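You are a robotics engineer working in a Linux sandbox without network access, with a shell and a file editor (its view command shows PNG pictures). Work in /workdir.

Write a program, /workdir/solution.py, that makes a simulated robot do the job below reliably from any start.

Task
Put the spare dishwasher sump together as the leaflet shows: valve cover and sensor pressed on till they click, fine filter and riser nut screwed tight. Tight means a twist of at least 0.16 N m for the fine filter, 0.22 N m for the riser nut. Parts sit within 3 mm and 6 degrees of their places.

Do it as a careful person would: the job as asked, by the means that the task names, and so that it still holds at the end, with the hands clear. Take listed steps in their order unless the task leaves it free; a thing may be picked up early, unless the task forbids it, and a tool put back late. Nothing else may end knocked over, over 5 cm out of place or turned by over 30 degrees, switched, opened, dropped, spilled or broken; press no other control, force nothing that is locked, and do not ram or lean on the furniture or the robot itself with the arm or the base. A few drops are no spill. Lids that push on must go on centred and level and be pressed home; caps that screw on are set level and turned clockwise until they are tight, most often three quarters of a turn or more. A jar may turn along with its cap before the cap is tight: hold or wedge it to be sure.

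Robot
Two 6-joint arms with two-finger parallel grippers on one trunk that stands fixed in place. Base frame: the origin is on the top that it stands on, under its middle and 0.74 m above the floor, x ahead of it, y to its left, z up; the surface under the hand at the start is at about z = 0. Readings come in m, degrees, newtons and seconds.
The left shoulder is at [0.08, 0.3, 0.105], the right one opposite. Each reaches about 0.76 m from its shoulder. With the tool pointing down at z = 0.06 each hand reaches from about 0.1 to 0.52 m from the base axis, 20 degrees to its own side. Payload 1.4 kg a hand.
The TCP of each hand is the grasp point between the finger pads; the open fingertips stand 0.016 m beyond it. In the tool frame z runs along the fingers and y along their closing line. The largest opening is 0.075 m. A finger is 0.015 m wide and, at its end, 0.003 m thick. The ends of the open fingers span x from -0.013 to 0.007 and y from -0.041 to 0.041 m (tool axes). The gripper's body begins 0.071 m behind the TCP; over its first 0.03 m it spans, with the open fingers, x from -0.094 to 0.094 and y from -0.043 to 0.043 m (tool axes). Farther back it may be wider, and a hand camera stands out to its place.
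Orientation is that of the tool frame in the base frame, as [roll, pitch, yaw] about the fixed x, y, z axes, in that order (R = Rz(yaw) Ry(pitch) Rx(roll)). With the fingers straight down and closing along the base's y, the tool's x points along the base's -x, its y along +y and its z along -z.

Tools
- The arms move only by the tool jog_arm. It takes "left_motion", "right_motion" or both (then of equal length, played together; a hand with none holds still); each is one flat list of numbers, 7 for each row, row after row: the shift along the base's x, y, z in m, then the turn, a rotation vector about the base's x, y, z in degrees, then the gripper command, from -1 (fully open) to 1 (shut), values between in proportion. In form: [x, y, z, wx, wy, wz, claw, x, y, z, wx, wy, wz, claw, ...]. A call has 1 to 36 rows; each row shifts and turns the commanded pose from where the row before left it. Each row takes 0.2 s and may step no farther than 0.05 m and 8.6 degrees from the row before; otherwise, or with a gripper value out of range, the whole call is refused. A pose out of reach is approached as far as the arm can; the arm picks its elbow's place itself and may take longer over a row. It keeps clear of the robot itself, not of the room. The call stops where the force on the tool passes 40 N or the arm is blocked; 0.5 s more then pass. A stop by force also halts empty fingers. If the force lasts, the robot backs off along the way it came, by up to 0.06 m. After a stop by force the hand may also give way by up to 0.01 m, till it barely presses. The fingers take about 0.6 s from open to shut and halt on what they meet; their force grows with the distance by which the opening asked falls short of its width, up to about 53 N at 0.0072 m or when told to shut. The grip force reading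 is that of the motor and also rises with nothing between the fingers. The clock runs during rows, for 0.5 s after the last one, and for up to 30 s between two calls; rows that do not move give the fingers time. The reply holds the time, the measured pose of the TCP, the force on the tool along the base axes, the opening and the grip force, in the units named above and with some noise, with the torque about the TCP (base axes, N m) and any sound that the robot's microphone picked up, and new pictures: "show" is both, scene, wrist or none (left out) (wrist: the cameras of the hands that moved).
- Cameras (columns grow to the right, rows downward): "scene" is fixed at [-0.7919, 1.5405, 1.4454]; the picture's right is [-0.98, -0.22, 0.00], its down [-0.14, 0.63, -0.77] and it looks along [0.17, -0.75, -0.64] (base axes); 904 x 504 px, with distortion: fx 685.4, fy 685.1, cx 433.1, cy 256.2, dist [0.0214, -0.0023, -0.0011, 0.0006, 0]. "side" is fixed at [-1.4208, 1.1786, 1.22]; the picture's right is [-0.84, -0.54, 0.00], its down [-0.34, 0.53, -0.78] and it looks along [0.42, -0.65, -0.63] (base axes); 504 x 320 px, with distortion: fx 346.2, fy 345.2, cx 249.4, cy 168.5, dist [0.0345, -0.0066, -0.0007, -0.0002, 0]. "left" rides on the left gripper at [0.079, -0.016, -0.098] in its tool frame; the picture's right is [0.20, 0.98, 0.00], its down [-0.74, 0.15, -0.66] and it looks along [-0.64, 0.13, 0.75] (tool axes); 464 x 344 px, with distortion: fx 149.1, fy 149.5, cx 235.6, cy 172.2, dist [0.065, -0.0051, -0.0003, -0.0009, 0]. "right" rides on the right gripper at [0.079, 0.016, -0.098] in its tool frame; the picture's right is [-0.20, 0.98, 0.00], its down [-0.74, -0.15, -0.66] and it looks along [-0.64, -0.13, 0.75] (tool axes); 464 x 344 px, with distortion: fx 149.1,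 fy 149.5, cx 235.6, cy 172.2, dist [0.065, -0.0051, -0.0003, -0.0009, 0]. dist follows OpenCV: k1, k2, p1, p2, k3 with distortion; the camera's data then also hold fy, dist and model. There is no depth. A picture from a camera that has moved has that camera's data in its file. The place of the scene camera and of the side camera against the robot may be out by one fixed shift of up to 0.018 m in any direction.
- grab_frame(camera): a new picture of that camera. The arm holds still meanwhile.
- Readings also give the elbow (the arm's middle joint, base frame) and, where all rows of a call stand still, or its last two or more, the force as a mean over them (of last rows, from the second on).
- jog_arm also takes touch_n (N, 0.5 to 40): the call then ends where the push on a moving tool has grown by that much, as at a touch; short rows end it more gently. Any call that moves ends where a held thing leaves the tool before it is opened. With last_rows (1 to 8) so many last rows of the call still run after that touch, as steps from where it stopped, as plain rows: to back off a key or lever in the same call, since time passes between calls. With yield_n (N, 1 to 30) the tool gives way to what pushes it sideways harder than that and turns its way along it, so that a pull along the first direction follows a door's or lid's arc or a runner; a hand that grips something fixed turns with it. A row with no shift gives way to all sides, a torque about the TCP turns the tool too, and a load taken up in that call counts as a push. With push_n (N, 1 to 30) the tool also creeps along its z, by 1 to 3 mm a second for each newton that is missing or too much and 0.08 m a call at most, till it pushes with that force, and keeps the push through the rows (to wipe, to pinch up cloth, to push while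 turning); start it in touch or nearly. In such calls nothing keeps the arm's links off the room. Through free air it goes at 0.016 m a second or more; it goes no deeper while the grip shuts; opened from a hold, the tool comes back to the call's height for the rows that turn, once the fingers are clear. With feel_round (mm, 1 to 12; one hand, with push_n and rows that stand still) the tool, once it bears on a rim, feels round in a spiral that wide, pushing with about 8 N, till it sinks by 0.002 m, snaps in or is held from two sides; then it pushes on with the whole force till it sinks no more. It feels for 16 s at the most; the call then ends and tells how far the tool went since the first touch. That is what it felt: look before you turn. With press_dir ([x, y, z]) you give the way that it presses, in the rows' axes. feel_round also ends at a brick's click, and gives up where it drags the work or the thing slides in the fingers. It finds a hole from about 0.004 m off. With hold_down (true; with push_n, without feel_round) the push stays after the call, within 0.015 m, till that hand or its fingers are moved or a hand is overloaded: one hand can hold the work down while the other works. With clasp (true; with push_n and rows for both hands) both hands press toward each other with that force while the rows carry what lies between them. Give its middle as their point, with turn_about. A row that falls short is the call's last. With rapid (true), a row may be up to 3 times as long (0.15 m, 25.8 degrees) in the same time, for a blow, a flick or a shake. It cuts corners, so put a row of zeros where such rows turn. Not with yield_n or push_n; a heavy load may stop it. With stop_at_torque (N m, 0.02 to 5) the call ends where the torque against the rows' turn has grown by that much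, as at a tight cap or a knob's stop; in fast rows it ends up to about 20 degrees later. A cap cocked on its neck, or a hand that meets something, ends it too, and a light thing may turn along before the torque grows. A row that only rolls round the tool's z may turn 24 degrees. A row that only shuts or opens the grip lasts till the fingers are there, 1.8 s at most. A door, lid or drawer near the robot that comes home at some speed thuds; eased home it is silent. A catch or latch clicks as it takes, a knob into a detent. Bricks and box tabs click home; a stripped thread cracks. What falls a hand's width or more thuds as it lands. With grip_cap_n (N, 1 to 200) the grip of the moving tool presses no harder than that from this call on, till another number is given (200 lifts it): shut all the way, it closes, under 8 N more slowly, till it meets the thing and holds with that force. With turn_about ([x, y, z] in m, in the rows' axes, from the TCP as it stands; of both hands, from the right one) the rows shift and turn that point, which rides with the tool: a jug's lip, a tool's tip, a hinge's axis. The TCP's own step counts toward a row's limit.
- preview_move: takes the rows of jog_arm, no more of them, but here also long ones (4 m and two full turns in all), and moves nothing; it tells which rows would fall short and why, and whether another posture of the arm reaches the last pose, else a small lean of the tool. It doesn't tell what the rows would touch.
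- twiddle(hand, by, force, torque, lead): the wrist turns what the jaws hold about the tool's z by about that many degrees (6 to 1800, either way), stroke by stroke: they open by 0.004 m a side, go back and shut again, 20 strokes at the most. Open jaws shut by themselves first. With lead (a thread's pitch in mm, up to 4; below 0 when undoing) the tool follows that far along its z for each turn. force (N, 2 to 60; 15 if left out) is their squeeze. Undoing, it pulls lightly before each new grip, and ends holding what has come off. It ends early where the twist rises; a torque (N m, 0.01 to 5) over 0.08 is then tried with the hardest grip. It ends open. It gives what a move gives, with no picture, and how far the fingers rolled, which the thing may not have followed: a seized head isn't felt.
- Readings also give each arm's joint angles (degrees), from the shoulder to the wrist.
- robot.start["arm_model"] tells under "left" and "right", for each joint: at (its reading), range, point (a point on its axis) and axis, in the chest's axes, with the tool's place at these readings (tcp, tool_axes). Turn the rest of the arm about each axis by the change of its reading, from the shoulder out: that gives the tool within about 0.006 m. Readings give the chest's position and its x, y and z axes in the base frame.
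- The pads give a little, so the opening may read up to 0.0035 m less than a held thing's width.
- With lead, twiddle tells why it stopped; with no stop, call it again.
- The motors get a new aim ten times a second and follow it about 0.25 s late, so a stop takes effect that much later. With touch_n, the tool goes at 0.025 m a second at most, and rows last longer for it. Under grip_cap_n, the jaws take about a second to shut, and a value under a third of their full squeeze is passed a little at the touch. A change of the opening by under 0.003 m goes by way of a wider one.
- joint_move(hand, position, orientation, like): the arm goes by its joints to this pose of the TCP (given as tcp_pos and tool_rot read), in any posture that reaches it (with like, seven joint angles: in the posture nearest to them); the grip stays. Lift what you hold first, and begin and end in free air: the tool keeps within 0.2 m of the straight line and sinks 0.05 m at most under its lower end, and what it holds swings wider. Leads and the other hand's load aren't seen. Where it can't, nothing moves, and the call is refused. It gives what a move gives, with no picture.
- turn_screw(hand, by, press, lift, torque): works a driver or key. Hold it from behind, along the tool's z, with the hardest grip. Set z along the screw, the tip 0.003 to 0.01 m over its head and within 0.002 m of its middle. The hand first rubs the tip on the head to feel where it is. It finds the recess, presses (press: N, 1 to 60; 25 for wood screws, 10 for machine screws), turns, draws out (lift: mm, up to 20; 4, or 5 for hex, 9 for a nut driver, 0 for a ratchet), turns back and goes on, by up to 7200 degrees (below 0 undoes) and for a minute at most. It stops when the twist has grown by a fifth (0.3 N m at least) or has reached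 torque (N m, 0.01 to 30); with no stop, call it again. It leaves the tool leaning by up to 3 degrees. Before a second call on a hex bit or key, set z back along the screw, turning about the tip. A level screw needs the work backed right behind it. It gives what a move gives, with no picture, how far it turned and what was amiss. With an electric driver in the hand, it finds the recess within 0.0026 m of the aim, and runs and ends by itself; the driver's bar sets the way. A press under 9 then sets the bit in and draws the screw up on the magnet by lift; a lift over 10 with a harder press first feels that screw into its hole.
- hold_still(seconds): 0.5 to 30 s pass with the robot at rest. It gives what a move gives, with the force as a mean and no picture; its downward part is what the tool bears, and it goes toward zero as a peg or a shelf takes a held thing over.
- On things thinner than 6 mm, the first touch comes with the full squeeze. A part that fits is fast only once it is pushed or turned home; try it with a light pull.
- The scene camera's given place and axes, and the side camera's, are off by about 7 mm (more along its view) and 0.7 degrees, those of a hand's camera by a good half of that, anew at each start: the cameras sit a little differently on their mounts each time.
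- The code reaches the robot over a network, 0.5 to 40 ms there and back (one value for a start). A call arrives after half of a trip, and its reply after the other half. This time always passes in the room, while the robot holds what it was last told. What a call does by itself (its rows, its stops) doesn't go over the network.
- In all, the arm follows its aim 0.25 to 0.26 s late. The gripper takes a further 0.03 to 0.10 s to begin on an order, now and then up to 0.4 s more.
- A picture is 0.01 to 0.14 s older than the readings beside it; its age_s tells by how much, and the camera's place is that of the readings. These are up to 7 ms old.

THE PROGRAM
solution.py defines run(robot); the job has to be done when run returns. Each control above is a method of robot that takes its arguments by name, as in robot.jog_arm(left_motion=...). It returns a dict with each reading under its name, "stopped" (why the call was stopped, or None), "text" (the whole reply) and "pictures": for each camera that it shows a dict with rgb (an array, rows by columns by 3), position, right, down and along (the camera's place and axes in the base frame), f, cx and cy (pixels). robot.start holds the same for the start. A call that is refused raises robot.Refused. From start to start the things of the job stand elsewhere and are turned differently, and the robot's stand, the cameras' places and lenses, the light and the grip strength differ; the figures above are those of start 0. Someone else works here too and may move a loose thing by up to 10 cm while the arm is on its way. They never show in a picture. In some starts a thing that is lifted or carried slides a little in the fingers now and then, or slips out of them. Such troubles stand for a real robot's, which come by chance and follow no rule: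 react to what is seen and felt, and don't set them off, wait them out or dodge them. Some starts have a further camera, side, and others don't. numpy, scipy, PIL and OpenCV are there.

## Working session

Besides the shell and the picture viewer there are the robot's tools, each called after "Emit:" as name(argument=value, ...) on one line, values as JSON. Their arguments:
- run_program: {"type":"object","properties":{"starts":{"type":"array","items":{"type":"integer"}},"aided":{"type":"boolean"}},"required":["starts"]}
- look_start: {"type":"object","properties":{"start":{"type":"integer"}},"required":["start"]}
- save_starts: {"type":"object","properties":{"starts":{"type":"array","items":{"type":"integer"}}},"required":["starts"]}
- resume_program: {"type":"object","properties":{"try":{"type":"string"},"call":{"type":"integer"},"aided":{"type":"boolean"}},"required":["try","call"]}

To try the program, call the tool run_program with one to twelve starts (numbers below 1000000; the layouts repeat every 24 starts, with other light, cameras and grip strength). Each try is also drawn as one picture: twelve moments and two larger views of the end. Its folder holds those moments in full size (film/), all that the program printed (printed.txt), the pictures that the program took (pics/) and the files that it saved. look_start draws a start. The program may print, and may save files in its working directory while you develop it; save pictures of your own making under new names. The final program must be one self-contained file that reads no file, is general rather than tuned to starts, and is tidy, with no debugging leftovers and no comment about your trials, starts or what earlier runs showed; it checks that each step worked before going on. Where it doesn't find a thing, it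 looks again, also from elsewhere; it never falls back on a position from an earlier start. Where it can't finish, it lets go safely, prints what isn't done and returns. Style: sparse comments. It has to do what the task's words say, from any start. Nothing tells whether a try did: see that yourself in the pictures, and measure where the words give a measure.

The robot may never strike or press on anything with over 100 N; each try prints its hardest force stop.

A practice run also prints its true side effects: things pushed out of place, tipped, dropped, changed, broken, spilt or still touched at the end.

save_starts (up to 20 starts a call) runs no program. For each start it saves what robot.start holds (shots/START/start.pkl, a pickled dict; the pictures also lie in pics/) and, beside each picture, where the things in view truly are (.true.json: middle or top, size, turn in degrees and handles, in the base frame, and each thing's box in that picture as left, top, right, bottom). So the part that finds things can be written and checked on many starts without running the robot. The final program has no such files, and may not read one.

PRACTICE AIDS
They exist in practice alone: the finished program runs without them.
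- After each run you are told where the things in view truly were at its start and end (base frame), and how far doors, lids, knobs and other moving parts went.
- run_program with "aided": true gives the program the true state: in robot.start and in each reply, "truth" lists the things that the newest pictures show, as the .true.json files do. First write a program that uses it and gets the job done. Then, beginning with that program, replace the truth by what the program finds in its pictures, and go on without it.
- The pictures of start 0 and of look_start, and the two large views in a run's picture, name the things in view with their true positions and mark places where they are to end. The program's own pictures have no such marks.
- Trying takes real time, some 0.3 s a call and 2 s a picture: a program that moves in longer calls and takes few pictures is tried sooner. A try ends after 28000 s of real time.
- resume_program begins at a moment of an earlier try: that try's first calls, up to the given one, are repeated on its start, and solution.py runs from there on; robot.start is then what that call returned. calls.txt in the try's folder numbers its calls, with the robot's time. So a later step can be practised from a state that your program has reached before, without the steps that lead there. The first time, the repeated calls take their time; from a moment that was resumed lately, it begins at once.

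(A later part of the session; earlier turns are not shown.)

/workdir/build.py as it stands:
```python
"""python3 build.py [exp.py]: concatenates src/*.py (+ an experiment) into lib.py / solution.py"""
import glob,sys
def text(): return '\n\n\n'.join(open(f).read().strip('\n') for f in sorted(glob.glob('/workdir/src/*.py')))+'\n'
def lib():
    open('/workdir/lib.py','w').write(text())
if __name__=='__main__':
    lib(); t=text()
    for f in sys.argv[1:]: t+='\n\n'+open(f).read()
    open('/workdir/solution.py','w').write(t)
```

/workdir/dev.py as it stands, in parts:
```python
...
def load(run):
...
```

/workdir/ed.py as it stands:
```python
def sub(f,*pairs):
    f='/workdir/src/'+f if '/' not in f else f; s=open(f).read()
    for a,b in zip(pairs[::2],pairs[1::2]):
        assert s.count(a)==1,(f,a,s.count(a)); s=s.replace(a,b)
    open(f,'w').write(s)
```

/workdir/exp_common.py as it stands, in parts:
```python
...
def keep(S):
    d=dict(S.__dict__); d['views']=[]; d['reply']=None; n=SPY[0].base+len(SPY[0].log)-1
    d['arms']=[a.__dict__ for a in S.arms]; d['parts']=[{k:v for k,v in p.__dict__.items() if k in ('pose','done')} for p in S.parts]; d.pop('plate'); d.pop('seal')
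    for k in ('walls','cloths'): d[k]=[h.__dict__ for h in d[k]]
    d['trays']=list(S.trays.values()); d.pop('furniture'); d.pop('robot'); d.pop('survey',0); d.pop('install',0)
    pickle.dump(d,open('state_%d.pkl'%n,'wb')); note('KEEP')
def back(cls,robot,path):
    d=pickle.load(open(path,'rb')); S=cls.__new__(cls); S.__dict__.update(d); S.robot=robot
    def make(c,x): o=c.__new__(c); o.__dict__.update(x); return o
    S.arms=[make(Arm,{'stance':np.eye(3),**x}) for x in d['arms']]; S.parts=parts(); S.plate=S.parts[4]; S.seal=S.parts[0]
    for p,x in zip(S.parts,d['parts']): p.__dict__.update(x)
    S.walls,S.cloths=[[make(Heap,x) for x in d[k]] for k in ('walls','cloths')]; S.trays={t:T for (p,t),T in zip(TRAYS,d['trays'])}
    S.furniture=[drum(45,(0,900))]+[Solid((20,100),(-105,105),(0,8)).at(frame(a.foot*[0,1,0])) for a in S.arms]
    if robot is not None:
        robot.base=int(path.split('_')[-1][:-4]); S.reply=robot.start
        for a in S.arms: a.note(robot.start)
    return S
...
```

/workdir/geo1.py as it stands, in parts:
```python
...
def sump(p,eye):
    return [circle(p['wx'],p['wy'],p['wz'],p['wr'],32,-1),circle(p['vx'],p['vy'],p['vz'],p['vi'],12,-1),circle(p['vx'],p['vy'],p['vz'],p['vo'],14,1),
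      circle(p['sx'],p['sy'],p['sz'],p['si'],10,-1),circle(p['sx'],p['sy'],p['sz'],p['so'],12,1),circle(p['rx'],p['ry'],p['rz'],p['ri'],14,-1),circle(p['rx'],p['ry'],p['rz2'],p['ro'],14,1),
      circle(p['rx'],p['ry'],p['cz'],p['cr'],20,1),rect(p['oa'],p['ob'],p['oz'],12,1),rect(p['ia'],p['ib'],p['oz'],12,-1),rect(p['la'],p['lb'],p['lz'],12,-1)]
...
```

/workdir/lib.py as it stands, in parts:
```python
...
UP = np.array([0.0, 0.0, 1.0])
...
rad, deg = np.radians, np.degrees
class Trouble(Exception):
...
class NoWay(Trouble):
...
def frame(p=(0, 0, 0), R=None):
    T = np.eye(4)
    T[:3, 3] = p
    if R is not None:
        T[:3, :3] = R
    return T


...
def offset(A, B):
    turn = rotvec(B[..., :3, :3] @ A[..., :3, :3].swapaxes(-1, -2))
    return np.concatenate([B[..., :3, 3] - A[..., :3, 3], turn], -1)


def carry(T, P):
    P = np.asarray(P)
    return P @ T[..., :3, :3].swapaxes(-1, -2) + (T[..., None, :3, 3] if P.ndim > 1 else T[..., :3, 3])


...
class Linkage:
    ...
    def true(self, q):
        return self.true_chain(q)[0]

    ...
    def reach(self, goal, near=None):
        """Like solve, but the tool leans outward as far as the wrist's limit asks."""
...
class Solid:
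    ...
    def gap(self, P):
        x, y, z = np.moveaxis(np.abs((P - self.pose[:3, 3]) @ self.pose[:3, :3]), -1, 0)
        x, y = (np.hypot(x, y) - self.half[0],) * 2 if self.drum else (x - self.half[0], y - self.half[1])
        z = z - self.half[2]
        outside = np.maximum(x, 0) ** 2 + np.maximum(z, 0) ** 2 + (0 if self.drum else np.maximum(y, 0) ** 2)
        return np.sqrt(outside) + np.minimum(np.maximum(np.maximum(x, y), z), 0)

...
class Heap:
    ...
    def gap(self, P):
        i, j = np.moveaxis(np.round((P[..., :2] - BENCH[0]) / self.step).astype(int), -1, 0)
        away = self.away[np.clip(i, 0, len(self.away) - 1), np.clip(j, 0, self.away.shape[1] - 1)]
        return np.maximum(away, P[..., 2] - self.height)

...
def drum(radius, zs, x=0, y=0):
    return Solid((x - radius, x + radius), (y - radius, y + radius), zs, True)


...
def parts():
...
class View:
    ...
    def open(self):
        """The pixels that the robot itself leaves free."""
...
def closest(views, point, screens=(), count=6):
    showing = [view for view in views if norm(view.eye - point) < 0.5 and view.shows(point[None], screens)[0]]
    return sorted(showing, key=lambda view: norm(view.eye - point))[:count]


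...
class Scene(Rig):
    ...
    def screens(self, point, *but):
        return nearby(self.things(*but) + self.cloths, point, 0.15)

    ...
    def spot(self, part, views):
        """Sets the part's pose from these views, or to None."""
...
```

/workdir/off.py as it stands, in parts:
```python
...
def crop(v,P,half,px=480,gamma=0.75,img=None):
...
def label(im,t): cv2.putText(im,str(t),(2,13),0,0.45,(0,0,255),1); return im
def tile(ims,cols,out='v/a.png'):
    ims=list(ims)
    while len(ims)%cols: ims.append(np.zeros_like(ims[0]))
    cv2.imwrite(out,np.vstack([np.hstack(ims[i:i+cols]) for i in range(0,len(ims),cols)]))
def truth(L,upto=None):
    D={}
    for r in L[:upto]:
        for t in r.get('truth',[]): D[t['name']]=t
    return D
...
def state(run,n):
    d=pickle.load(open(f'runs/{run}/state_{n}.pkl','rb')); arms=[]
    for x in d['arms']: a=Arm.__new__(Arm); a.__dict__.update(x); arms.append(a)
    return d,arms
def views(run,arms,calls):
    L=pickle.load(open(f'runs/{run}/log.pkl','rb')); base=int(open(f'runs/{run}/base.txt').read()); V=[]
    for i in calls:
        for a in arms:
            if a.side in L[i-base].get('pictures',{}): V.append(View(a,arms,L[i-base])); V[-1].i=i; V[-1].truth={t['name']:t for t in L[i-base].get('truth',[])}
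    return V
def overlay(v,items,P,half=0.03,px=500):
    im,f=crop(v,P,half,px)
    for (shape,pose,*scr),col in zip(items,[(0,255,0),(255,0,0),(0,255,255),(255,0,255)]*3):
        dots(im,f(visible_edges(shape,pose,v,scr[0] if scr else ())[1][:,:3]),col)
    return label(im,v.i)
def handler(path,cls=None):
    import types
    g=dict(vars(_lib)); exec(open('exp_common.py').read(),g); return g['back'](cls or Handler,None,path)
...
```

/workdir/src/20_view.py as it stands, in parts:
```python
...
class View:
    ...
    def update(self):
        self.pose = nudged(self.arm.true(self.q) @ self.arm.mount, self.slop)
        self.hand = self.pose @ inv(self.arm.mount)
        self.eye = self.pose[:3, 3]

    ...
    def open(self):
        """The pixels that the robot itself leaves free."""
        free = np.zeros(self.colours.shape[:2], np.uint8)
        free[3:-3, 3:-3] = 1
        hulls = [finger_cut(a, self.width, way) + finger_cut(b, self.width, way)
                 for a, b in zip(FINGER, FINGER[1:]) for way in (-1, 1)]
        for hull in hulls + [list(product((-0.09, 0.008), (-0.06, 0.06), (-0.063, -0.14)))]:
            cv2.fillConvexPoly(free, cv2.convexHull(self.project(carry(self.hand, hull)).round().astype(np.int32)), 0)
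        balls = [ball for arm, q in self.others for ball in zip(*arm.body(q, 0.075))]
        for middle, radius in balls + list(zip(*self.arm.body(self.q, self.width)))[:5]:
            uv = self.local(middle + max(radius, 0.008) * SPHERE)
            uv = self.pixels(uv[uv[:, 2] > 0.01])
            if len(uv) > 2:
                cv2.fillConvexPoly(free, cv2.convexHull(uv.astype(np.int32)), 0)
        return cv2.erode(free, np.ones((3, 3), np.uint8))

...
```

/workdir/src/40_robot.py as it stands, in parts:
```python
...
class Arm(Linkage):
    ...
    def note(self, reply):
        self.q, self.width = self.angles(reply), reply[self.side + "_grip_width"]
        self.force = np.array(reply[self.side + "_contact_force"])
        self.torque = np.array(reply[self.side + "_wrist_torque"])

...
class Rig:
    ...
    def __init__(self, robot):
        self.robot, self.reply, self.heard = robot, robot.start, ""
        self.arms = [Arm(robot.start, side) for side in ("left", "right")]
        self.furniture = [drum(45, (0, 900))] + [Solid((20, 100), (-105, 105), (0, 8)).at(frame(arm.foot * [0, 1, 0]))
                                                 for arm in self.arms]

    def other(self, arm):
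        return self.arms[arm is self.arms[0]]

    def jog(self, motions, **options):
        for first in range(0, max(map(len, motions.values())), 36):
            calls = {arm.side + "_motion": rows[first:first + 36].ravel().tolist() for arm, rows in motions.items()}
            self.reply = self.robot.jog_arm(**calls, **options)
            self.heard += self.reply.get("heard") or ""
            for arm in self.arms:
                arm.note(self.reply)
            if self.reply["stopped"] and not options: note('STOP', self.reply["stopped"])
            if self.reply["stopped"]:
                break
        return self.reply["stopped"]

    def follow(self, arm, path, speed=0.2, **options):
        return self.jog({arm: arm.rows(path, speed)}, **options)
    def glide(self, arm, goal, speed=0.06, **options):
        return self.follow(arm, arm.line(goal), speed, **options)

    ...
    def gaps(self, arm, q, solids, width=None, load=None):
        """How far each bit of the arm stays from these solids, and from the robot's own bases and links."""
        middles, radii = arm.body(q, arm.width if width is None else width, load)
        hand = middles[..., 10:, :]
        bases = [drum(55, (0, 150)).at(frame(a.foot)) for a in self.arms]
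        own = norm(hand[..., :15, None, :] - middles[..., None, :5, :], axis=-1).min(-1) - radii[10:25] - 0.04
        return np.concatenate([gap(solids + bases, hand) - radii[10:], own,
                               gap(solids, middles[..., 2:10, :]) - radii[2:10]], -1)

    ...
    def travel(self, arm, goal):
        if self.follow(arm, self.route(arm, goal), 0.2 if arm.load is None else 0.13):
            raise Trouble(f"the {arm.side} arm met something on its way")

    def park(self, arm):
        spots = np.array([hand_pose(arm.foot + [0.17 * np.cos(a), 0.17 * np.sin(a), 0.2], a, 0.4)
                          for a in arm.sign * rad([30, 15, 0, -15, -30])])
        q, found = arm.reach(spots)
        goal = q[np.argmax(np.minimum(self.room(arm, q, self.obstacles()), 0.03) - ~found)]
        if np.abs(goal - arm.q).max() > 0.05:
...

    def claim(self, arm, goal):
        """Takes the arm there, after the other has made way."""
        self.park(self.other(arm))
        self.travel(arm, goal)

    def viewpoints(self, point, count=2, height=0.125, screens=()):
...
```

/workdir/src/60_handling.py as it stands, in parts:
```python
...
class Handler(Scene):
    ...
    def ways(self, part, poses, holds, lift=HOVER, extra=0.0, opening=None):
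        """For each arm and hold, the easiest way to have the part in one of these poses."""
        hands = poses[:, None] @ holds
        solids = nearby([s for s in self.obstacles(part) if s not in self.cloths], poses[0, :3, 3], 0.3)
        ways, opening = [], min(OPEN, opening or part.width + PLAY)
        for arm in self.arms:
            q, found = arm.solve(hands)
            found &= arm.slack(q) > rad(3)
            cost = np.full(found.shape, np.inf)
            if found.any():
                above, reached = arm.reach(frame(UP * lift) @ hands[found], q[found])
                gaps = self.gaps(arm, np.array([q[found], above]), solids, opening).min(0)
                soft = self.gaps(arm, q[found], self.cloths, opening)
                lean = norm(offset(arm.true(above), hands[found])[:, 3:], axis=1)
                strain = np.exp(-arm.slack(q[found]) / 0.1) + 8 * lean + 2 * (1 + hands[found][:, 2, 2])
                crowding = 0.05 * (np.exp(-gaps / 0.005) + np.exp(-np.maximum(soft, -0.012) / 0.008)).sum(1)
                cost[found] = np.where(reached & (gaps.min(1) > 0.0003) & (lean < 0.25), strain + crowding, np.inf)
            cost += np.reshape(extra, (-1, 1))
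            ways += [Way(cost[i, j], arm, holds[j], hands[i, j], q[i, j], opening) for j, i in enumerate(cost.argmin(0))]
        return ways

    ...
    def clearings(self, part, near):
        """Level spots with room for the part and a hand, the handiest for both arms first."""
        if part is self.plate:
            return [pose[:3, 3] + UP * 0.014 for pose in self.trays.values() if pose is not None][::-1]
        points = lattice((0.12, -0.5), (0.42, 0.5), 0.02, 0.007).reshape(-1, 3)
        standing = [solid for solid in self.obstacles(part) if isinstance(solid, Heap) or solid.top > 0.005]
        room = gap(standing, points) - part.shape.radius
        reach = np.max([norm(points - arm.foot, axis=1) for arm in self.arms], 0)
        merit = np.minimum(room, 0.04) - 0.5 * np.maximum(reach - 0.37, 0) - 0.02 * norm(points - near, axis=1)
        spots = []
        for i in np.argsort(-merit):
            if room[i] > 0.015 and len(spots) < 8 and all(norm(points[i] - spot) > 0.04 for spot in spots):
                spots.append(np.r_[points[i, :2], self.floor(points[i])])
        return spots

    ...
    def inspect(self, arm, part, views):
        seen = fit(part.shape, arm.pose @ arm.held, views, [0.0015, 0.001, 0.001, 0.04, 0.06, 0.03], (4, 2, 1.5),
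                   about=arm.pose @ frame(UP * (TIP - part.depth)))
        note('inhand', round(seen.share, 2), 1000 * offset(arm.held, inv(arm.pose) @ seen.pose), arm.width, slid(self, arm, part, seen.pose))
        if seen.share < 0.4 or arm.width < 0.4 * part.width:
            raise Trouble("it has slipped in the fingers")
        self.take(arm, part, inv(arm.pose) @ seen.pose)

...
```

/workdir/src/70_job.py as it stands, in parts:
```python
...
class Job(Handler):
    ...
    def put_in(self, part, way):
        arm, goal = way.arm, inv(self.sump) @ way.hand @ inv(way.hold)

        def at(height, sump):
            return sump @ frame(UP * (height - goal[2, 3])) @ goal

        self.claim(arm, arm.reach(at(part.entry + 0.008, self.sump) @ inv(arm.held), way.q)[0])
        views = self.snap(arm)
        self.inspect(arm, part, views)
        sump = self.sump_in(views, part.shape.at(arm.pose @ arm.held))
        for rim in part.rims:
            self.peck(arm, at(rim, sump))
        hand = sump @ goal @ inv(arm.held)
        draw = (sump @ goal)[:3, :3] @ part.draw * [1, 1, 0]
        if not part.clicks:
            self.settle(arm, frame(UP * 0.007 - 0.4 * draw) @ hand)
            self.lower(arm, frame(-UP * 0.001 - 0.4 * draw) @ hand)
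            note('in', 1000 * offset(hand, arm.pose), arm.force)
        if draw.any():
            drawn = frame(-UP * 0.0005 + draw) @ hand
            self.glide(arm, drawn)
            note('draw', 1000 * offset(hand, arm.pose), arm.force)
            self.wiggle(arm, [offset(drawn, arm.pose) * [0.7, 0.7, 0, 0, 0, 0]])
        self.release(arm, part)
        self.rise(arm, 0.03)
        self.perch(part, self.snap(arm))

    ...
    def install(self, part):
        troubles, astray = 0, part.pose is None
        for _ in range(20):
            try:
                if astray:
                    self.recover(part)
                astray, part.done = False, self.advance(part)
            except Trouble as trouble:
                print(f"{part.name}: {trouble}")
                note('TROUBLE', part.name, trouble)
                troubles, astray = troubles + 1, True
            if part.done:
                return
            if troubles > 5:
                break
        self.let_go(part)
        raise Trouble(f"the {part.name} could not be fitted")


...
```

```bash
cd /workdir && cat > e1.py <<'E'
from ed import sub
sub('40_robot.py',
'''            if self.reply["stopped"] and not options: note('STOP', self.reply["stopped"])
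''','''            if self.reply["stopped"] and not options: note('STOP', self.reply["stopped"])
            if "would meet" in self.reply["text"]:
                raise NoWay("an arm would have met the robot itself")
            if "left the tool" in self.reply["text"]:
                raise Trouble("it has slipped out of the fingers")
''',
'''        bases = [drum(55, (0, 150)).at(frame(a.foot)) for a in self.arms]
''','''        bases = [drum(68, (0, 150)).at(frame(a.foot)) for a in self.arms]
''',
'''gap(solids, middles[..., 2:10, :]) - radii[2:10]], -1)''','''gap(solids + [drum(78, (0, 900))], middles[..., 2:10, :]) - radii[2:10]], -1)''',
'''        self.robot, self.reply, self.heard = robot, robot.start, ""
''','''        self.robot, self.reply, self.heard, self.aim, self.setbacks = robot, robot.start, "", None, []
''',
'''        self.park(self.other(arm))
        self.travel(arm, goal)
''','''        self.aim = arm, arm.true(goal)
        self.park(self.other(arm))
        self.travel(arm, goal)
''')
sub('60_handling.py',
'''                cost[found] = np.where(''','''                for failed in (pose for owner, pose in self.setbacks if owner is arm):
                    apart = offset(failed, arm.true(above))
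                    strain += (norm(apart[:, :3], axis=1) < 0.02) * (0.3 + (norm(apart[:, 3:], axis=1) < 0.4))
                cost[found] = np.where(''',
'''        if seen.share < 0.4 or arm.width''','''        if seen.share < 0.3 or arm.width''')
sub('70_job.py',
'''                troubles, astray = troubles + 1, True
''','''                troubles, astray = troubles + 1, True
                self.setbacks.append(self.aim)
''',
'''        self.claim(arm, arm.reach(at(part.entry + 0.008, self.sump) @ inv(arm.held), way.q)[0])
''','''        # the plate would hide the sump from right over it
        aside = frame(-0.07 * (part is self.plate) * self.sump[:3, 0])
        self.claim(arm, arm.reach(aside @ at(part.entry + 0.008, self.sump) @ inv(arm.held), way.q)[0])
''',
'''        for rim in part.rims:
''','''        if part is self.plate:
            self.glide(arm, at(part.entry + 0.008, sump) @ inv(arm.held))
        for rim in part.rims:
''')
sub('20_view.py',
'''        for middle, radius in balls + list''','''        balls += [(foot + UP * z, 0.056) for foot in (self.arm.foot, 0 * UP, self.arm.foot * [1, -1, 1]) for z in (0.02, 0.07, 0.12)]
        for middle, radius in balls + list''')
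sub('/workdir/exp_common.py',"S.__dict__.update(d); S.robot=robot","S.__dict__.update(d); S.robot=robot; S.setbacks=[]; S.aim=None",
"d.pop('furniture');","d.pop('furniture'); d.pop('aim'); d.pop('setbacks');")
E
python3 e1.py; grep -a "spot\|find" runs/028_start74/notes.txt | sed 's/  */ /g' | cut -c1-120 | sed -n 1,70p | grep -a nut
```

```text
48 spot riser nut 0 [ 95. -132. 0.] 0.85 0.83 0.9989
223 spot riser nut 0 [ 98. -135. 0.] 0.57 0.71 0.9975
223 find riser nut (array([ 95.4, -133.4, 9. ]), np.float64(0.0033693913833370563))
244 spot riser nut 0 [ 44. -435. 0.] 0.63 0.82 -0.101
244 find riser nut (array([ 50.2, -437.8, 19.3]), np.float64(95.79761074994046))
258 spot riser nut 0 [ 89. -174. 0.] 0.18 0.65 0.0181
258 spot riser nut 0 [ 71. -366. 0.] 0.07 0.92 0.9996
258 spot riser nut 0 [ 194. -195. 0.] 0.56 0.93 0.03556
258 find riser nut (array([ 181.7, -199.7, 18.9]), np.float64(87.96197102644689))
279 spot riser nut 0 [ 95. -129. 0.] 0.86 0.83 0.9992
279 find riser nut (array([ 93.7, -132.2, 9. ]), np.float64(0.0006063884874114326))
303 spot riser nut 0 [ 44. -435. 0.] 0.58 0.78 -0.04634
303 find riser nut (array([ 49.9, -438.1, 19. ]), np.float64(92.65598371689755))
```

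```bash
cd /workdir && cat > t40.py <<'E'
from off import *
import lib; np.set_printoptions(precision=1); lib.note=print
# t40.py run state a b partindex : spot on the views a..b
run,st,a,b,k=sys.argv[1],*map(int,sys.argv[2:6])
S=handler(f'runs/{run}/state_{st}.pkl',Job); V=views(run,S.arms,range(a,b+1)); p=S.parts[k]
t0=time.time(); S.spot(p,V); print(None if p.pose is None else (1000*p.middle,p.tilt),time.time()-t0,[v.truth[p.name] for v in V if p.name in v.truth][-1:])
if p.pose is not None: tile([overlay(v,[(p.shape,p.pose,S.screens(p.middle,p))],p.middle,0.05,300) for v in closest(V,p.middle)],3)
E
ls runs/028_start74/ | grep state; grep -a "KEEP\|TROUBLE" runs/028_start74/notes.txt | tail -14 | cut -c1-100; python3 t40.py 028_start74 211 232 244 5;  python3 t40.py 028_start74 211 247 258 5; python3 t40.py 028_start74 211 290 303 5
```

```text
state_100.pkl
state_124.pkl
state_131.pkl
state_155.pkl
state_161.pkl
state_174.pkl
state_199.pkl
state_211.pkl
state_223.pkl
state_232.pkl
state_244.pkl
state_246.pkl
state_258.pkl
state_265.pkl
state_279.pkl
state_291.pkl
state_303.pkl
state_48.pkl
state_70.pkl
state_76.pkl
223 KEEP
232 TROUBLE riser nut the fingers came down on something
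232 KEEP
244 KEEP
246 TROUBLE riser nut the right arm met something on its way
246 KEEP
258 KEEP
265 TROUBLE riser nut the fingers missed it
265 KEEP
279 KEEP
291 TROUBLE riser nut the fingers came down on something
291 KEEP
303 KEEP
305 TROUBLE riser nut the right arm met something on its way
spot riser nut 0 [  95. -135.    0.] 0.69 0.7 0.9977696600264131
(array([  94.7, -133.4,    9. ]), np.float64(0.0028458915215266163)) 0.6606781482696533 [{'name': 'riser nut', 'centre': [0.101, -0.131, 0.009], 'size': [0.038, 0.038, 0.018], 'yaw': -39.0, 'tilt': 0, 'foot_top_z': [0.0, 0.018]}]
spot riser nut 0 [  71. -366.    0.] 0.09 0.94 0.05603225652866893
spot riser nut 0 [  92. -135.    0.] 0.91 0.63 0.995362275646521
(array([  92.5, -136.4,    9. ]), np.float64(0.008536427663159695)) 0.6376254558563232 [{'name': 'riser nut', 'centre': [0.101, -0.131, 0.009], 'size': [0.038, 0.038, 0.018], 'yaw': -39.0, 'tilt': 0, 'foot_top_z': [0.0, 0.018]}]
spot riser nut 0 [  95. -135.    0.] 0.66 0.73 0.9979737845043152
(array([  94.4, -133.2,    9. ]), np.float64(0.0024642053606682883)) 0.7212088108062744 [{'name': 'riser nut', 'centre': [0.101, -0.131, 0.009], 'size': [0.038, 0.038, 0.018], 'yaw': -39.0, 'tilt': 0, 'foot_top_z': [0.0, 0.018]}]
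```

```bash
cd /workdir && ls runs/028_start52 | grep state | tr '\n' ' '; grep -a "" runs/028_start52/notes.txt | awk '$1>=428' | sed 's/  */ /g' | cut -c1-130 | head -30; cat > t41.py <<'E'
from off import *
run='028_start52'; S=handler(f'runs/{run}/state_434.pkl',Job); V=views(run,S.arms,range(435,480)); p=S.parts[7]
t=[v.truth[p.name] for v in V if p.name in v.truth][-1]; print(t, [v.i for v in V]); P=np.array(t['centre'])-[0.005,0,0]
W=closest(V,P,count=8); tile([label(crop(v,P,0.045,330)[0],v.i) for v in W],4)
E
python3 t41.py
```

```text
state_120.pkl state_143.pkl state_163.pkl state_188.pkl state_197.pkl state_218.pkl state_224.pkl state_236.pkl state_259.pkl state_276.pkl state_299.pkl state_364.pkl state_388.pkl state_406.pkl state_423.pkl state_434.pkl state_479.pkl state_48.pkl state_521.pkl state_533.pkl state_543.pkl state_586.pkl state_598.pkl state_67.pkl state_78.pkl state_98.pkl 429 down [ 0.1 -0.2 -1.6 2.5 1.1 2.2]
431 grip 0.0069 45.3 [-0.1 0.6 0.8 -3.9 -2.7 -2.8]
433 inhand 0.59 [ 0.2 -0.1 1.2 -0.5 22.1 -6.8] 0.0069 (array([-6.9, 1.8, -5.5]), 1)
434 STOP stopped in row 10 (left hand): the held thing left the tool; the commanded pose is now the measured one
434 TROUBLE coarse strainer the left arm met something on its way
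434 KEEP
440 find_sump 0.86 [ 0.3 0.3 0.3 0.2 -0.3 0.9]
449 spot coarse strainer 0 [110. 129. 0.] 0.35 0.49 0.9984
449 spot coarse strainer 0.01 [116. 129. 10.] 0.36 0.58 -0.0008971
449 spot coarse strainer 0.006 [113. 129. 6.] 0.35 0.67 0.5365
449 spot coarse strainer 0.025 [122. 132. 25.] 0.31 0.54 0.02289
479 spot coarse strainer 0 [110. 129. 0.] 0.38 0.6 -0.02387
479 spot coarse strainer 0.01 [113. 129. 10.] 0.29 0.69 -0.01653
479 spot coarse strainer 0.006 [113. 129. 6.] 0.34 0.56 0.925
479 spot coarse strainer 0.025 [122. 126. 25.] 0.22 0.36 -0.04244
479 find coarse strainer None
479 TROUBLE coarse strainer the coarse strainer is nowhere to be seen
479 KEEP
484 find_sump 0.82 [-1.3 -0.2 0.1 1.4 -1.3 3.7]
491 spot coarse strainer 0 [116. 129. 0.] 0.72 0.32 0.9966
491 spot coarse strainer 0.01 [125. 132. 10.] 0.56 0.2 -0.0278
491 spot coarse strainer 0.006 [122. 132. 6.] 0.68 0.28 0.9811
491 spot coarse strainer 0.025 [143. 138. 25.] 0.47 0.24 0.9999
491 sump 0.95 [ 1.9 -0.9 -0.5 -0.9 0.3 -4.1]
491 place coarse strainer 0.13 [-0.2 -0.2 2.7 7.8 -3.8 20.4] {'centre': [0.095, 0.133, 0.024], 'size': [0.05, 0.05, 0.05], 'tilt':
521 spot coarse strainer 0 [110. 129. 0.] 0.38 0.64 0.0253
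521 spot coarse strainer 0.01 [119. 132. 10.] 0.3 0.46 -0.02152
521 spot coarse strainer 0.006 [116. 129. 6.] 0.27 0.42 0.5613
521 spot coarse strainer 0.025 [131. 138. 25.] 0.26 0.23 -0.02206
521 find coarse strainer None
{'name': 'coarse strainer', 'centre': [0.095, 0.133, 0.024], 'size': [0.05, 0.05, 0.05], 'yaw': -152.0, 'tilt': 80, 'foot_top_z': [-0.012, 0.06]} [438, 440, 443, 446, 449, 452, 454, 456, 458, 460, 462, 464, 466, 468, 470, 473, 475, 477, 479]
```

View /workdir/v/a.png

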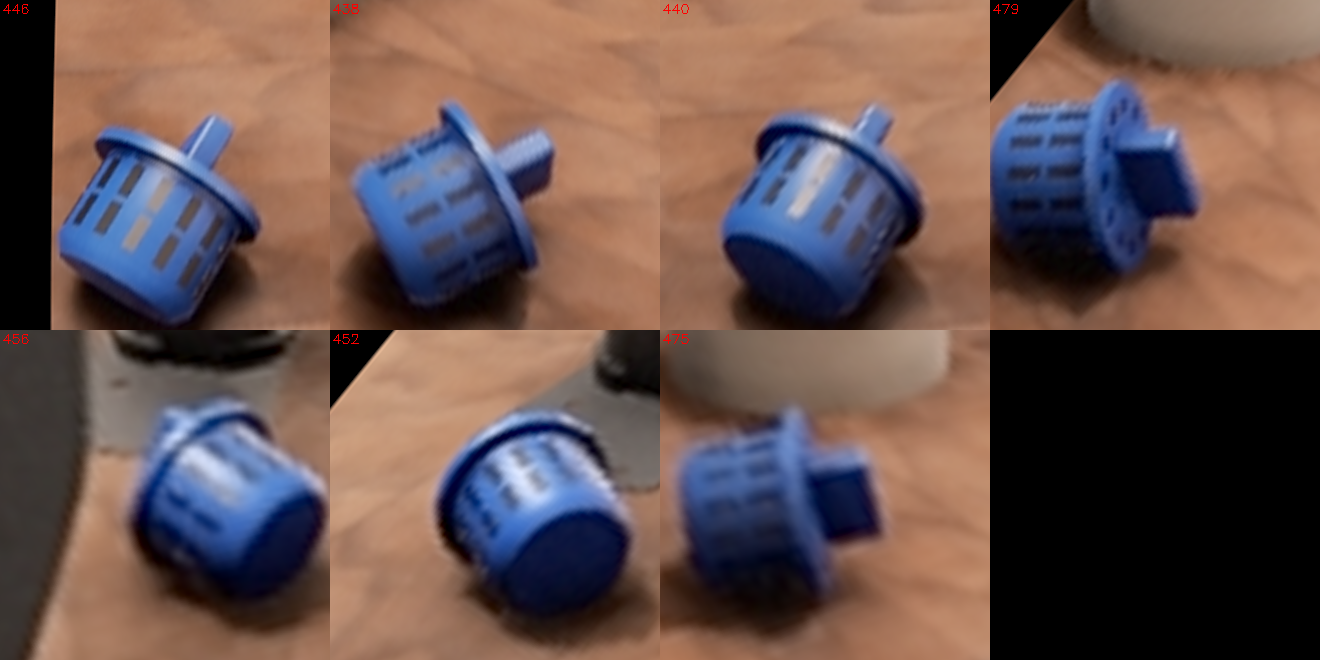

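```bash
cd /workdir && python3 t36.py 028_start52 424 434 strainer; cat > t42.py <<'E'
from off import *
run='028_start52'; S=handler(f'runs/{run}/state_423.pkl',Job); V=views(run,S.arms,range(423,434)); p=S.parts[7]
print([v.i for v in V],1000*p.middle)
S2=handler(f'runs/{run}/state_434.pkl',Job); held=S2.arms[0].held
v=V[-1]; ims=[overlay(V[0],[(p.shape,p.pose)],p.middle,0.04,450),overlay(v,[(p.shape,v.hand@held)],carry(v.hand@held,UP*0.025),0.04,450),crop(v,carry(v.hand@held,UP*0.025),0.04,450)[0]]
tile(ims,3)
E
python3 t42.py
```

```text
424 r 17 cmd [ 110.1 -442.2  116.7] tip [ 230.6 -345.9  188.3] y-15 p-23 w 0.0159 F [ 0.7 -0.5  1.2] {}   (array([111.,  99.,  25.]), 0)
425 l 11 cmd [ -81.9 -265.3 -106.9] tip [118.1  98.9  75.2] y-15 p-0 w 0.0192 F [-0.2 -0.1  0.4] {}   (array([111.,  99.,  25.]), 0)
426 l 1 cmd [0. 0. 0.] tip [118.2  99.   75.3] y-15 p-0 w 0.0192 F [ 0.5 -0.4  0.5] {'show': 'wrist'}   (array([111.,  99.,  25.]), 0)
427 l 2 cmd [ -0.4  -2.2 -19.7] tip [118.8  96.2  54.7] y-15 p-0 w 0.0192 F [0.4 0.6 0.8] {}   (array([111.,  99.,  25.]), 0)
428 l 1 cmd [-1.   0.4  0.6] tip [118.1  96.9  55. ] y-15 p0 w 0.0192 F [-0.1 -0.8 -0.2] {}   (array([111.,  99.,  25.]), 0)
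429 l 2 cmd [ -0.4  -0.1 -13.7] tip [117.7  96.8  42.9] y-16 p-0 w 0.0192 F [0.  0.  0.6] {'touch_n': 7}   (array([111.,  99.,  25.]), 0)
430 l 1 cmd [ 0.1 -0.2 -1.6] tip [118.1  96.7  40.7] y-16 p0 w 0.0192 F [-0.4 -0.1  0.2] {}   (array([111.,  99.,  25.]), 0)
431 l 2 cmd [0. 0. 0.] tip [117.8  96.   40.5] y-15 p0 w 0.0069 F [0.5 0.4 1.3] {'grip_cap_n': 40}   (array([110.,  98.,  25.]), 0)
432 l 2 cmd [ 0.2 -0.6 31.9] tip [116.6  96.4  69.2] y-16 p1 w 0.0069 F [ 0.7 -0.8 -0.3] {}   (array([110.,  98.,  53.]), 1)
433 l 1 cmd [0. 0. 0.] tip [116.8  96.3  69. ] y-16 p1 w 0.0069 F [ 0.1  0.  -0.2] {'show': 'wrist'}   (array([110.,  98.,  53.]), 1)
434 l 14 cmd [153.  126.8  55.8] tip [201.8 161.7 123.1] y-53 p-0 w 0.0 F [ 0.4 -0.3  0. ] {}  the held thing left the tool; the commanded  thud (array([ 95., 133.,  24.]), 80)
[426, 433] [120.1  99.5  31.4]
```

View /workdir/v/a.png

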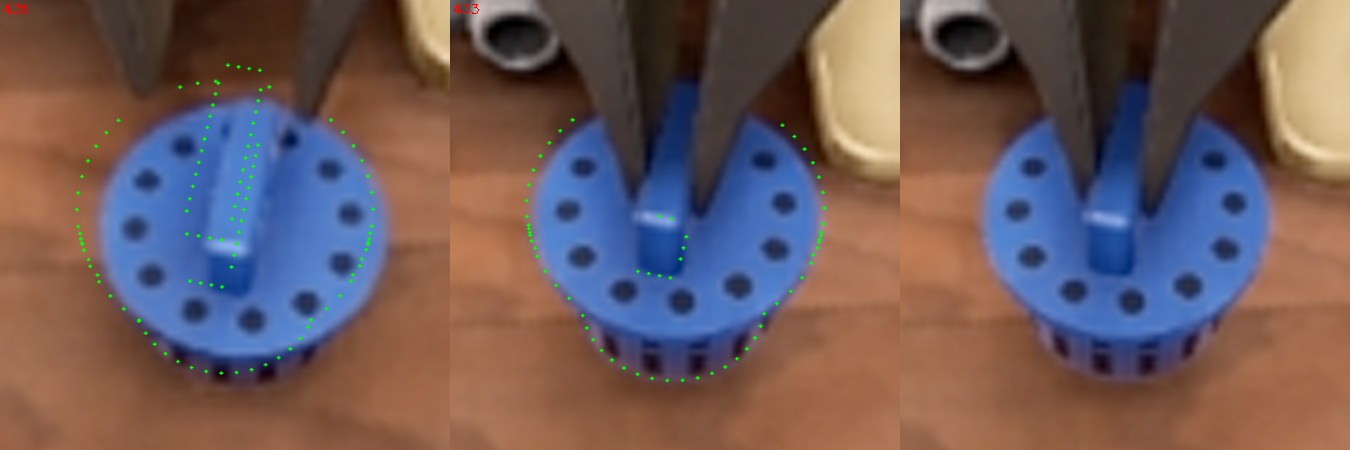

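```bash
cd /workdir && grep -a "strainer" runs/028_start52/notes.txt | awk '$1<428' | sed 's/  */ /g' | cut -c1-130; grep -ah "spot coarse strainer 0 " runs/02[78]_*/notes.txt | awk '$1<60' | sed 's/  */ /g' | cut -c1-130; grep -ah "^4[0-9] spot" runs/028_start{54,58}/notes.txt | sed 's/  */ /g' | cut -c1-130; cat geo1.py | head -40
```

```text
48 spot coarse strainer 0 [ 404. -186. 0.] 0.84 0.99 0.9998
409 hover coarse strainer 0.72 [ 0.1 1.5 -0.1 -0.4 0.3 -2.6]
421 setdown [ 0.2 -1.1 6.5 11.5 1.9 -1.2] coarse strainer {'centre': [0.11, 0.1, 0.025], 'size': [0.05, 0.05, 0.05], 'tilt': 2}
426 hover coarse strainer 0.63 [-2.3 -2.9 -0.2 -0. -0.3 -9.3]
51 spot coarse strainer 0 [ 344. -258. 0.] 0.73 0.94 0.9999
48 spot coarse strainer 0 [ 404. -186. 0.] 0.8 0.94 0.9995
51 spot coarse strainer 0 [365. 117. 4.] 0.2 0.18 0.01583
51 spot coarse strainer 0 [404. 33. 4.] 0.48 0.23 0.03802
59 spot coarse strainer 0 [377. 108. 4.] 0.25 0.63 0.9982
59 spot coarse strainer 0 [371. 27. 4.] 0.48 0.94 1
59 spot coarse strainer 0 [344. 39. 4.] 0.15 0.96 -0.005494
59 spot coarse strainer 0 [287. 57. 4.] 0.37 0.38 -0.01226
48 spot coarse strainer 0 [ 398. -252. 0.] 0.85 0.98 0.9999
49 spot coarse strainer 0 [338. -96. 4.] 0.76 0.99 1
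48 spot coarse strainer 0 [110. 9. 0.] 0.81 0.78 0.9999
48 spot coarse strainer 0 [ 404. -186. 0.] 0.84 0.99 0.9998
49 spot coarse strainer 0 [ 320. -585. 0.] 0.83 0.92 1
48 spot coarse strainer 0 [ 344. -321. 4.] 0.87 0.99 0.9998
48 spot coarse strainer 0 [ 365. -534. 0.] 0.57 0.83 -0.03457
47 spot coarse strainer 0 [ 431. -204. 0.] 0.79 0.99 0.9999
48 spot coarse strainer 0 [ 344. -258. 0.] 0.75 0.76 1
49 spot fine filter 0 [ 368. -384. 4.] 0.85 0.93 0.9999
49 spot coarse strainer 0 [ 320. -585. 0.] 0.83 0.92 1
49 spot riser nut 0 [ 146. -432. 0.] 0.88 0.67 0.9999
49 spot riser seal 0 [230. 36. 4.] 0.79 0.94 0.9997
49 spot valve cover 0 [ 395. -615. 0.] 0.86 0.97 0.9997
49 spot water sensor 0 [ 335. -447. 4.] 0.71 0.9 0.9986
49 spot valve ball 0 [ 101. -555. 0.] 0.89 0.85 1
48 spot fine filter 0 [ 371. -195. 4.] 0.85 0.89 0.9998
48 spot coarse strainer 0 [ 344. -321. 4.] 0.87 0.99 0.9998
48 spot riser nut 0 [ 221. -192. 4.] 0.82 0.81 0.997
48 spot riser seal 0 [215. 249. 4.] 0.8 0.98 1
48 spot valve cover 0 [ 317. -390. 0.] 0.93 0.93 0.9993
48 spot water sensor 0 [140. -63. 0.] 0.79 0.94 1
48 spot valve ball 0 [ 128. -123. 0.] 0.94 0.96 1
from off import *
from scipy.optimize import least_squares
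def trace(view,image,P,T,reach):
    uv=view.project(P); t=unit(view.project(P+1e-4*T)-uv); n=t[:,::-1]*[1,-1]
    s=np.arange(-reach-0.5,reach+0.51,0.5)
    pr=np.mean([sample(image,(uv+a*t)[:,None]+s[:,None]*n[:,None],cv2.INTER_CUBIC) for a in (-1,0,1)],0)
    g=pr[:,2:]-pr[:,:-2]; k=np.clip(g.argmax(1),1,g.shape[1]-2); i=np.arange(len(g)); a,b,c=g[i,k-1],g[i,k],g[i,k+1]
    ok=(b>=a)&(b>=c)&(b>0)&view.inside(uv)
    off=s[k+1]+0.25*(a-c)/np.minimum(a-2*b+c,-1e-6)*ok
    return uv+off[:,None]*n,n,ok*b/(pr.mean(1)+20)
def circle(x,y,z,r,n,sg):
    a=np.arange(n)*2*np.pi/n; return np.c_[x+r*np.cos(a),y+r*np.sin(a),np.full(n,z)],sg*np.c_[-np.sin(a),np.cos(a),0*a]
def rect(a,b,z,n,sg):
    C=np.array([[a,-b,z],[a,b,z],[-a,b,z],[-a,-b,z],[a,-b,z]]); t=np.linspace(0.08,0.92,n)[:,None]
    return np.vstack([C[i]+(C[i+1]-C[i])*t for i in range(4)]),sg*np.repeat(unit(np.diff(C,axis=0)),n,0)
def freefit(model,p0,W,pose0,reaches=(4,3,2,1.5,1.5),image=lambda v:v.rgb.astype(np.float32).mean(-1),vis=None,prior=3):
    names=list(p0); x0=np.r_[0,0,0,[p0[k] for k in names]]; x=x0.copy()
    def world(x,v):
        T=nudged(pose0,np.r_[x[:2]/1000,0,0,0,x[2]/100]); E=model(dict(zip(names,x[3:]/1000)),carry(inv(T),v.eye))
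        return carry(T,np.vstack([e[0] for e in E])),np.vstack([e[1] for e in E])@T[:3,:3].T,np.concatenate([np.full(len(e[0]),i) for i,e in enumerate(E)]),T
    ims=[image(v) for v in W]
    for reach in reaches:
        O=[]
        for v,im in zip(W,ims):
            P,Tn,I,T=world(x,v); q,n,w=trace(v,im,P,Tn,reach); O.append((q,n,np.clip(w/0.12,0,1)**2*(1 if vis is None else vis(v,P,T))))
        def res(x): return np.concatenate([(x-x0)/prior]+[((v.project(world(x,v)[0])-q)*n).sum(1)*w/0.3 for v,(q,n,w) in zip(W,O)])
        r=least_squares(res,x,loss='cauchy',max_nfev=6); x=r.x
    e=r.fun[len(x):].reshape(len(W),-1)*0.3; w=np.array([o[2] for o in O])
    print('pose',T[:3,3],deg(heading(T)),{k:round(float(a),2) for k,a in zip(names,x[3:])})
    print('per edge: found',[round(float((w[:,I==i]>0.5).mean()),2) for i in range(I.max()+1)],'res',[round(float(np.median(np.abs(e[:,I==i][w[:,I==i]>0.5]))),2) for i in range(I.max()+1)])
    return x,lambda v: world(x,v)[0],T,O
def sump(p,eye):
    return [circle(p['wx'],p['wy'],p['wz'],p['wr'],32,-1),circle(p['vx'],p['vy'],p['vz'],p['vi'],12,-1),circle(p['vx'],p['vy'],p['vz'],p['vo'],14,1),
      circle(p['sx'],p['sy'],p['sz'],p['si'],10,-1),circle(p['sx'],p['sy'],p['sz'],p['so'],12,1),circle(p['rx'],p['ry'],p['rz'],p['ri'],14,-1),circle(p['rx'],p['ry'],p['rz2'],p['ro'],14,1),
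      circle(p['rx'],p['ry'],p['cz'],p['cr'],20,1),rect(p['oa'],p['ob'],p['oz'],12,1),rect(p['ia'],p['ib'],p['oz'],12,-1),rect(p['la'],p['lb'],p['lz'],12,-1)]
if __name__=='__main__':
  p0=dict(wx=0,wy=40,wz=39.5,wr=26.5,vx=-28,vy=-13,vz=49.5,vi=8.5,vo=11,sx=-30,sy=-60,sz=47,si=5.3,so=8.5,rx=21,ry=-51,rz=81,ri=7.5,rz2=81,ro=10,cz=52.5,cr=17,oa=62,ob=92,oz=65,ia=59,ib=89,la=52,lb=82,lz=60)
  arms,V=pickle.load(open('runs/005_start0/cal.pkl','rb')); W=V[2:19]+V[34:36]
  x,f,T,O=freefit(sump,p0,W,flat((0.3035,0.1605,0),rad(-1.2)))
  ims=[]
```

```bash
cd /workdir && python3 t36.py 028_start52 413 422 strainer | cut -c1-75,100-220; cat > t43.py <<'E'
from off import *
np.set_printoptions(precision=1)
# slides of held parts, from the truth
names=[p.name for p in parts()]
for r in sorted(glob.glob('runs/'+(sys.argv[1] if len(sys.argv)>1 else '02[4578]')+'_*/log.pkl')):
    run=r.split('/')[1]; sts=glob.glob(f'runs/{run}/state_*.pkl')
    if not sts: continue
    L=pickle.load(open(r,'rb')); C=pickle.load(open(f'runs/{run}/calls.pkl','rb')); arms=state(run,sts[0].split('_')[-1][:-4])[1]; last={}
    base=int(open(f'runs/{run}/base.txt').read())
    for i,x in enumerate(L[1:],1):
        for a in arms:
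            if x[a.side+'_grip_force']<8 or a.side+'_motion' not in C[i][1]:
                if x[a.side+'_grip_force']<8: last.pop(a.side,None)
                continue
            T=a.true(rad(np.array(x[a.side+'_joint angles'])[a.JOINTS])); c=[(norm(np.array(t['centre'])-T[:3,3]),t) for t in x.get('truth',[]) if t['name'] in names]
            if not c: continue
            if a.side in last:
                t=[t for _,t in c if t['name']==last[a.side][0]]
                if not t: continue
                t=t[0]
            else: t=min(c,key=lambda c:c[0])[1]
            d=1000*(np.array(t['centre'])-T[:3,3]); w=x[a.side+'_grip_width']
            if a.side in last:
                _,d0,t0=last[a.side]
                if abs(d[2]-d0[2])>2.6 and abs(t['tilt']-t0)<20: print(run,i+base,t['name'],'dz %.1f'%(d[2]-d0[2]),'tilt',t0,t['tilt'],'rows',len(C[i][1][a.side+'_motion'])//7,'z %.0f'%(1000*T[2,3]),'F',x[a.side+'_contact_force'][2],w)
            last[a.side]=(t['name'],d,t['tilt'])
E
python3 t43.py
```

```text
413 r 1 cmd [0.3 0.4 1.2] tip [ 404.1 -185.6   48.6] y29 p0 w 0.0192 F [-0.([ 397., -183.,   25.]), 0)
414 r 2 cmd [  0.    0.2 -13.7] tip [ 404.4 -183.7   37. ] y29 p-0 w 0.0192uch_n': 7}   (array([ 397., -183.,   25.]), 0)
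415 r 1 cmd [-0.3 -1.7 -2.1] tip [ 404.2 -185.4   34.5] y29 p-0 w 0.0192 F rray([ 397., -183.,   25.]), 0)
416 r 2 cmd [0. 0. 0.] tip [ 404.1 -185.2   33.5] y29 p-0 w 0.0072 F [0.6 00}   (array([ 396., -182.,   25.]), 1)
417 r 5 cmd [ 0.1 -0.2 32. ] tip [ 402.9 -185.7   61.1] y29 p1 w 0.0072 F [ray([ 395., -183.,   53.]), 1)
418 r 1 cmd [0. 0. 0.] tip [ 402.9 -185.7   61.1] y29 p1 w 0.0072 F [-0.1 -t'}   (array([ 395., -183.,   53.]), 1)
419 r 28 cmd [-285.5  283.2   11.8] tip [121.3 100.6  70.1] y-15 p-1 w 0.00(array([111., 102.,  55.]), 1)
420 r 5 cmd [ -1.6  -0.4 -24.6] tip [120.2  98.3  47.2] y-14 p-1 w 0.0069 Farray([110., 100.,  32.]), 2)
421 r 2 cmd [ -0.1   1.6 -15.1] tip [120.5  98.8  40. ] y-14 p-1 w 0.0069 F': 7}   (array([110., 100.,  25.]), 2)
422 r 2 cmd [0. 0. 0.] tip [120.4  97.5  40.5] y-15 p-1 w 0.0159 F [ 0.1 -01.,  99.,  25.]), 0)
024_start25 62 riser seal dz -3.9 tilt 7 20 rows 20 z 116 F 0.4 0.0067
024_start27 62 riser seal dz -3.8 tilt 6 20 rows 20 z 116 F 0.1 0.0064
024_start27 162 valve cover dz -3.8 tilt 2 2 rows 6 z 73 F 4.2 0.0282
024_start27 277 sieve plate dz 2.6 tilt 4 1 rows 31 z 71 F -0.5 0.0096
024_start28 60 riser seal dz -4.2 tilt 3 20 rows 21 z 115 F -0.5 0.0072
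024_start29 57 riser seal dz -3.6 tilt 3 21 rows 20 z 118 F 0.3 0.0069
024_start29 190 sieve plate dz 3.6 tilt 1 4 rows 17 z 113 F -0.7 0.0096
024_start29 213 riser nut dz -3.9 tilt 0 1 rows 5 z 47 F -1.0 0.0365
025_start28 59 riser seal dz -4.0 tilt 5 20 rows 22 z 112 F -0.7 0.0067
025_start31 61 riser seal dz -4.5 tilt 12 19 rows 24 z 115 F 1.1 0.0065
025_start31 188 sieve plate dz -6.3 tilt 5 0 rows 21 z 70 F -0.3 0.0095
025_start32 56 riser seal dz -3.7 tilt 4 20 rows 20 z 117 F -1.1 0.0066
025_start32 151 sieve plate dz 3.3 tilt 1 4 rows 16 z 113 F 0.1 0.0095
025_start33 60 riser seal dz -3.3 tilt 12 17 rows 23 z 114 F -1.0 0.007
025_start34 59 riser seal dz -3.1 tilt 8 18 rows 25 z 116 F -0.4 0.0069
025_start34 433 valve cover dz 2.6 tilt 5 4 rows 26 z 46 F 1.2 0.0283
027_start50 61 riser seal dz -3.4 tilt 6 20 rows 21 z 114 F -1.8 0.0067
027_start52 60 riser seal dz -3.5 tilt 2 20 rows 22 z 115 F -0.5 0.0066
027_start54 94 riser seal dz -4.2 tilt 1 10 rows 18 z 208 F 0.0 0.0189
027_start55 60 riser seal dz -4.2 tilt 8 17 rows 22 z 114 F -2.3 0.0067
027_start57 60 riser seal dz -4.1 tilt 11 19 rows 23 z 113 F 0.6 0.007
028_start52 232 sieve plate dz 3.4 tilt 5 0 rows 19 z 74 F -1.2 0.0096
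028_start52 419 coarse strainer dz -7.4 tilt 1 1 rows 28 z 86 F 0.3 0.0069
028_start54 60 riser seal dz -3.0 tilt 5 20 rows 16 z 119 F 0.2 0.0068
028_start54 181 sieve plate dz 3.8 tilt 7 2 rows 26 z 111 F -0.9 0.0093
028_start54 184 sieve plate dz -5.5 tilt 2 6 rows 36 z 88 F -1.4 0.0093
028_start54 220 sieve plate dz -5.0 tilt 2 3 rows 16 z 65 F -0.7 0.0093
028_start54 244 sieve plate dz 3.9 tilt 1 3 rows 16 z 114 F -0.6 0.0093
028_start54 271 sieve plate dz 2.9 tilt 0 3 rows 16 z 112 F -2.6 0.0093
028_start54 298 sieve plate dz 3.5 tilt 1 3 rows 16 z 112 F 0.3 0.0093
028_start58 58 riser seal dz -3.3 tilt 1 20 rows 25 z 116 F -0.7 0.0068
028_start58 145 valve cover dz -3.2 tilt 0 1 rows 22 z 58 F 0.3 0.0283
028_start58 392 coarse strainer dz -4.5 tilt 0 3 rows 29 z 88 F 0.7 0.007
028_start65 177 sieve plate dz 3.3 tilt 5 1 rows 23 z 70 F -1.2 0.0094
028_start65 178 sieve plate dz -3.5 tilt 1 3 rows 5 z 46 F -1.7 0.0094
028_start65 198 sieve plate dz 2.9 tilt 1 3 rows 14 z 109 F -2.0 0.0094
028_start68 59 riser seal dz -3.6 tilt 2 21 rows 20 z 116 F -1.0 0.0074
028_start74 59 riser seal dz -2.6 tilt 5 19 rows 21 z 115 F -1.0 0.007
```

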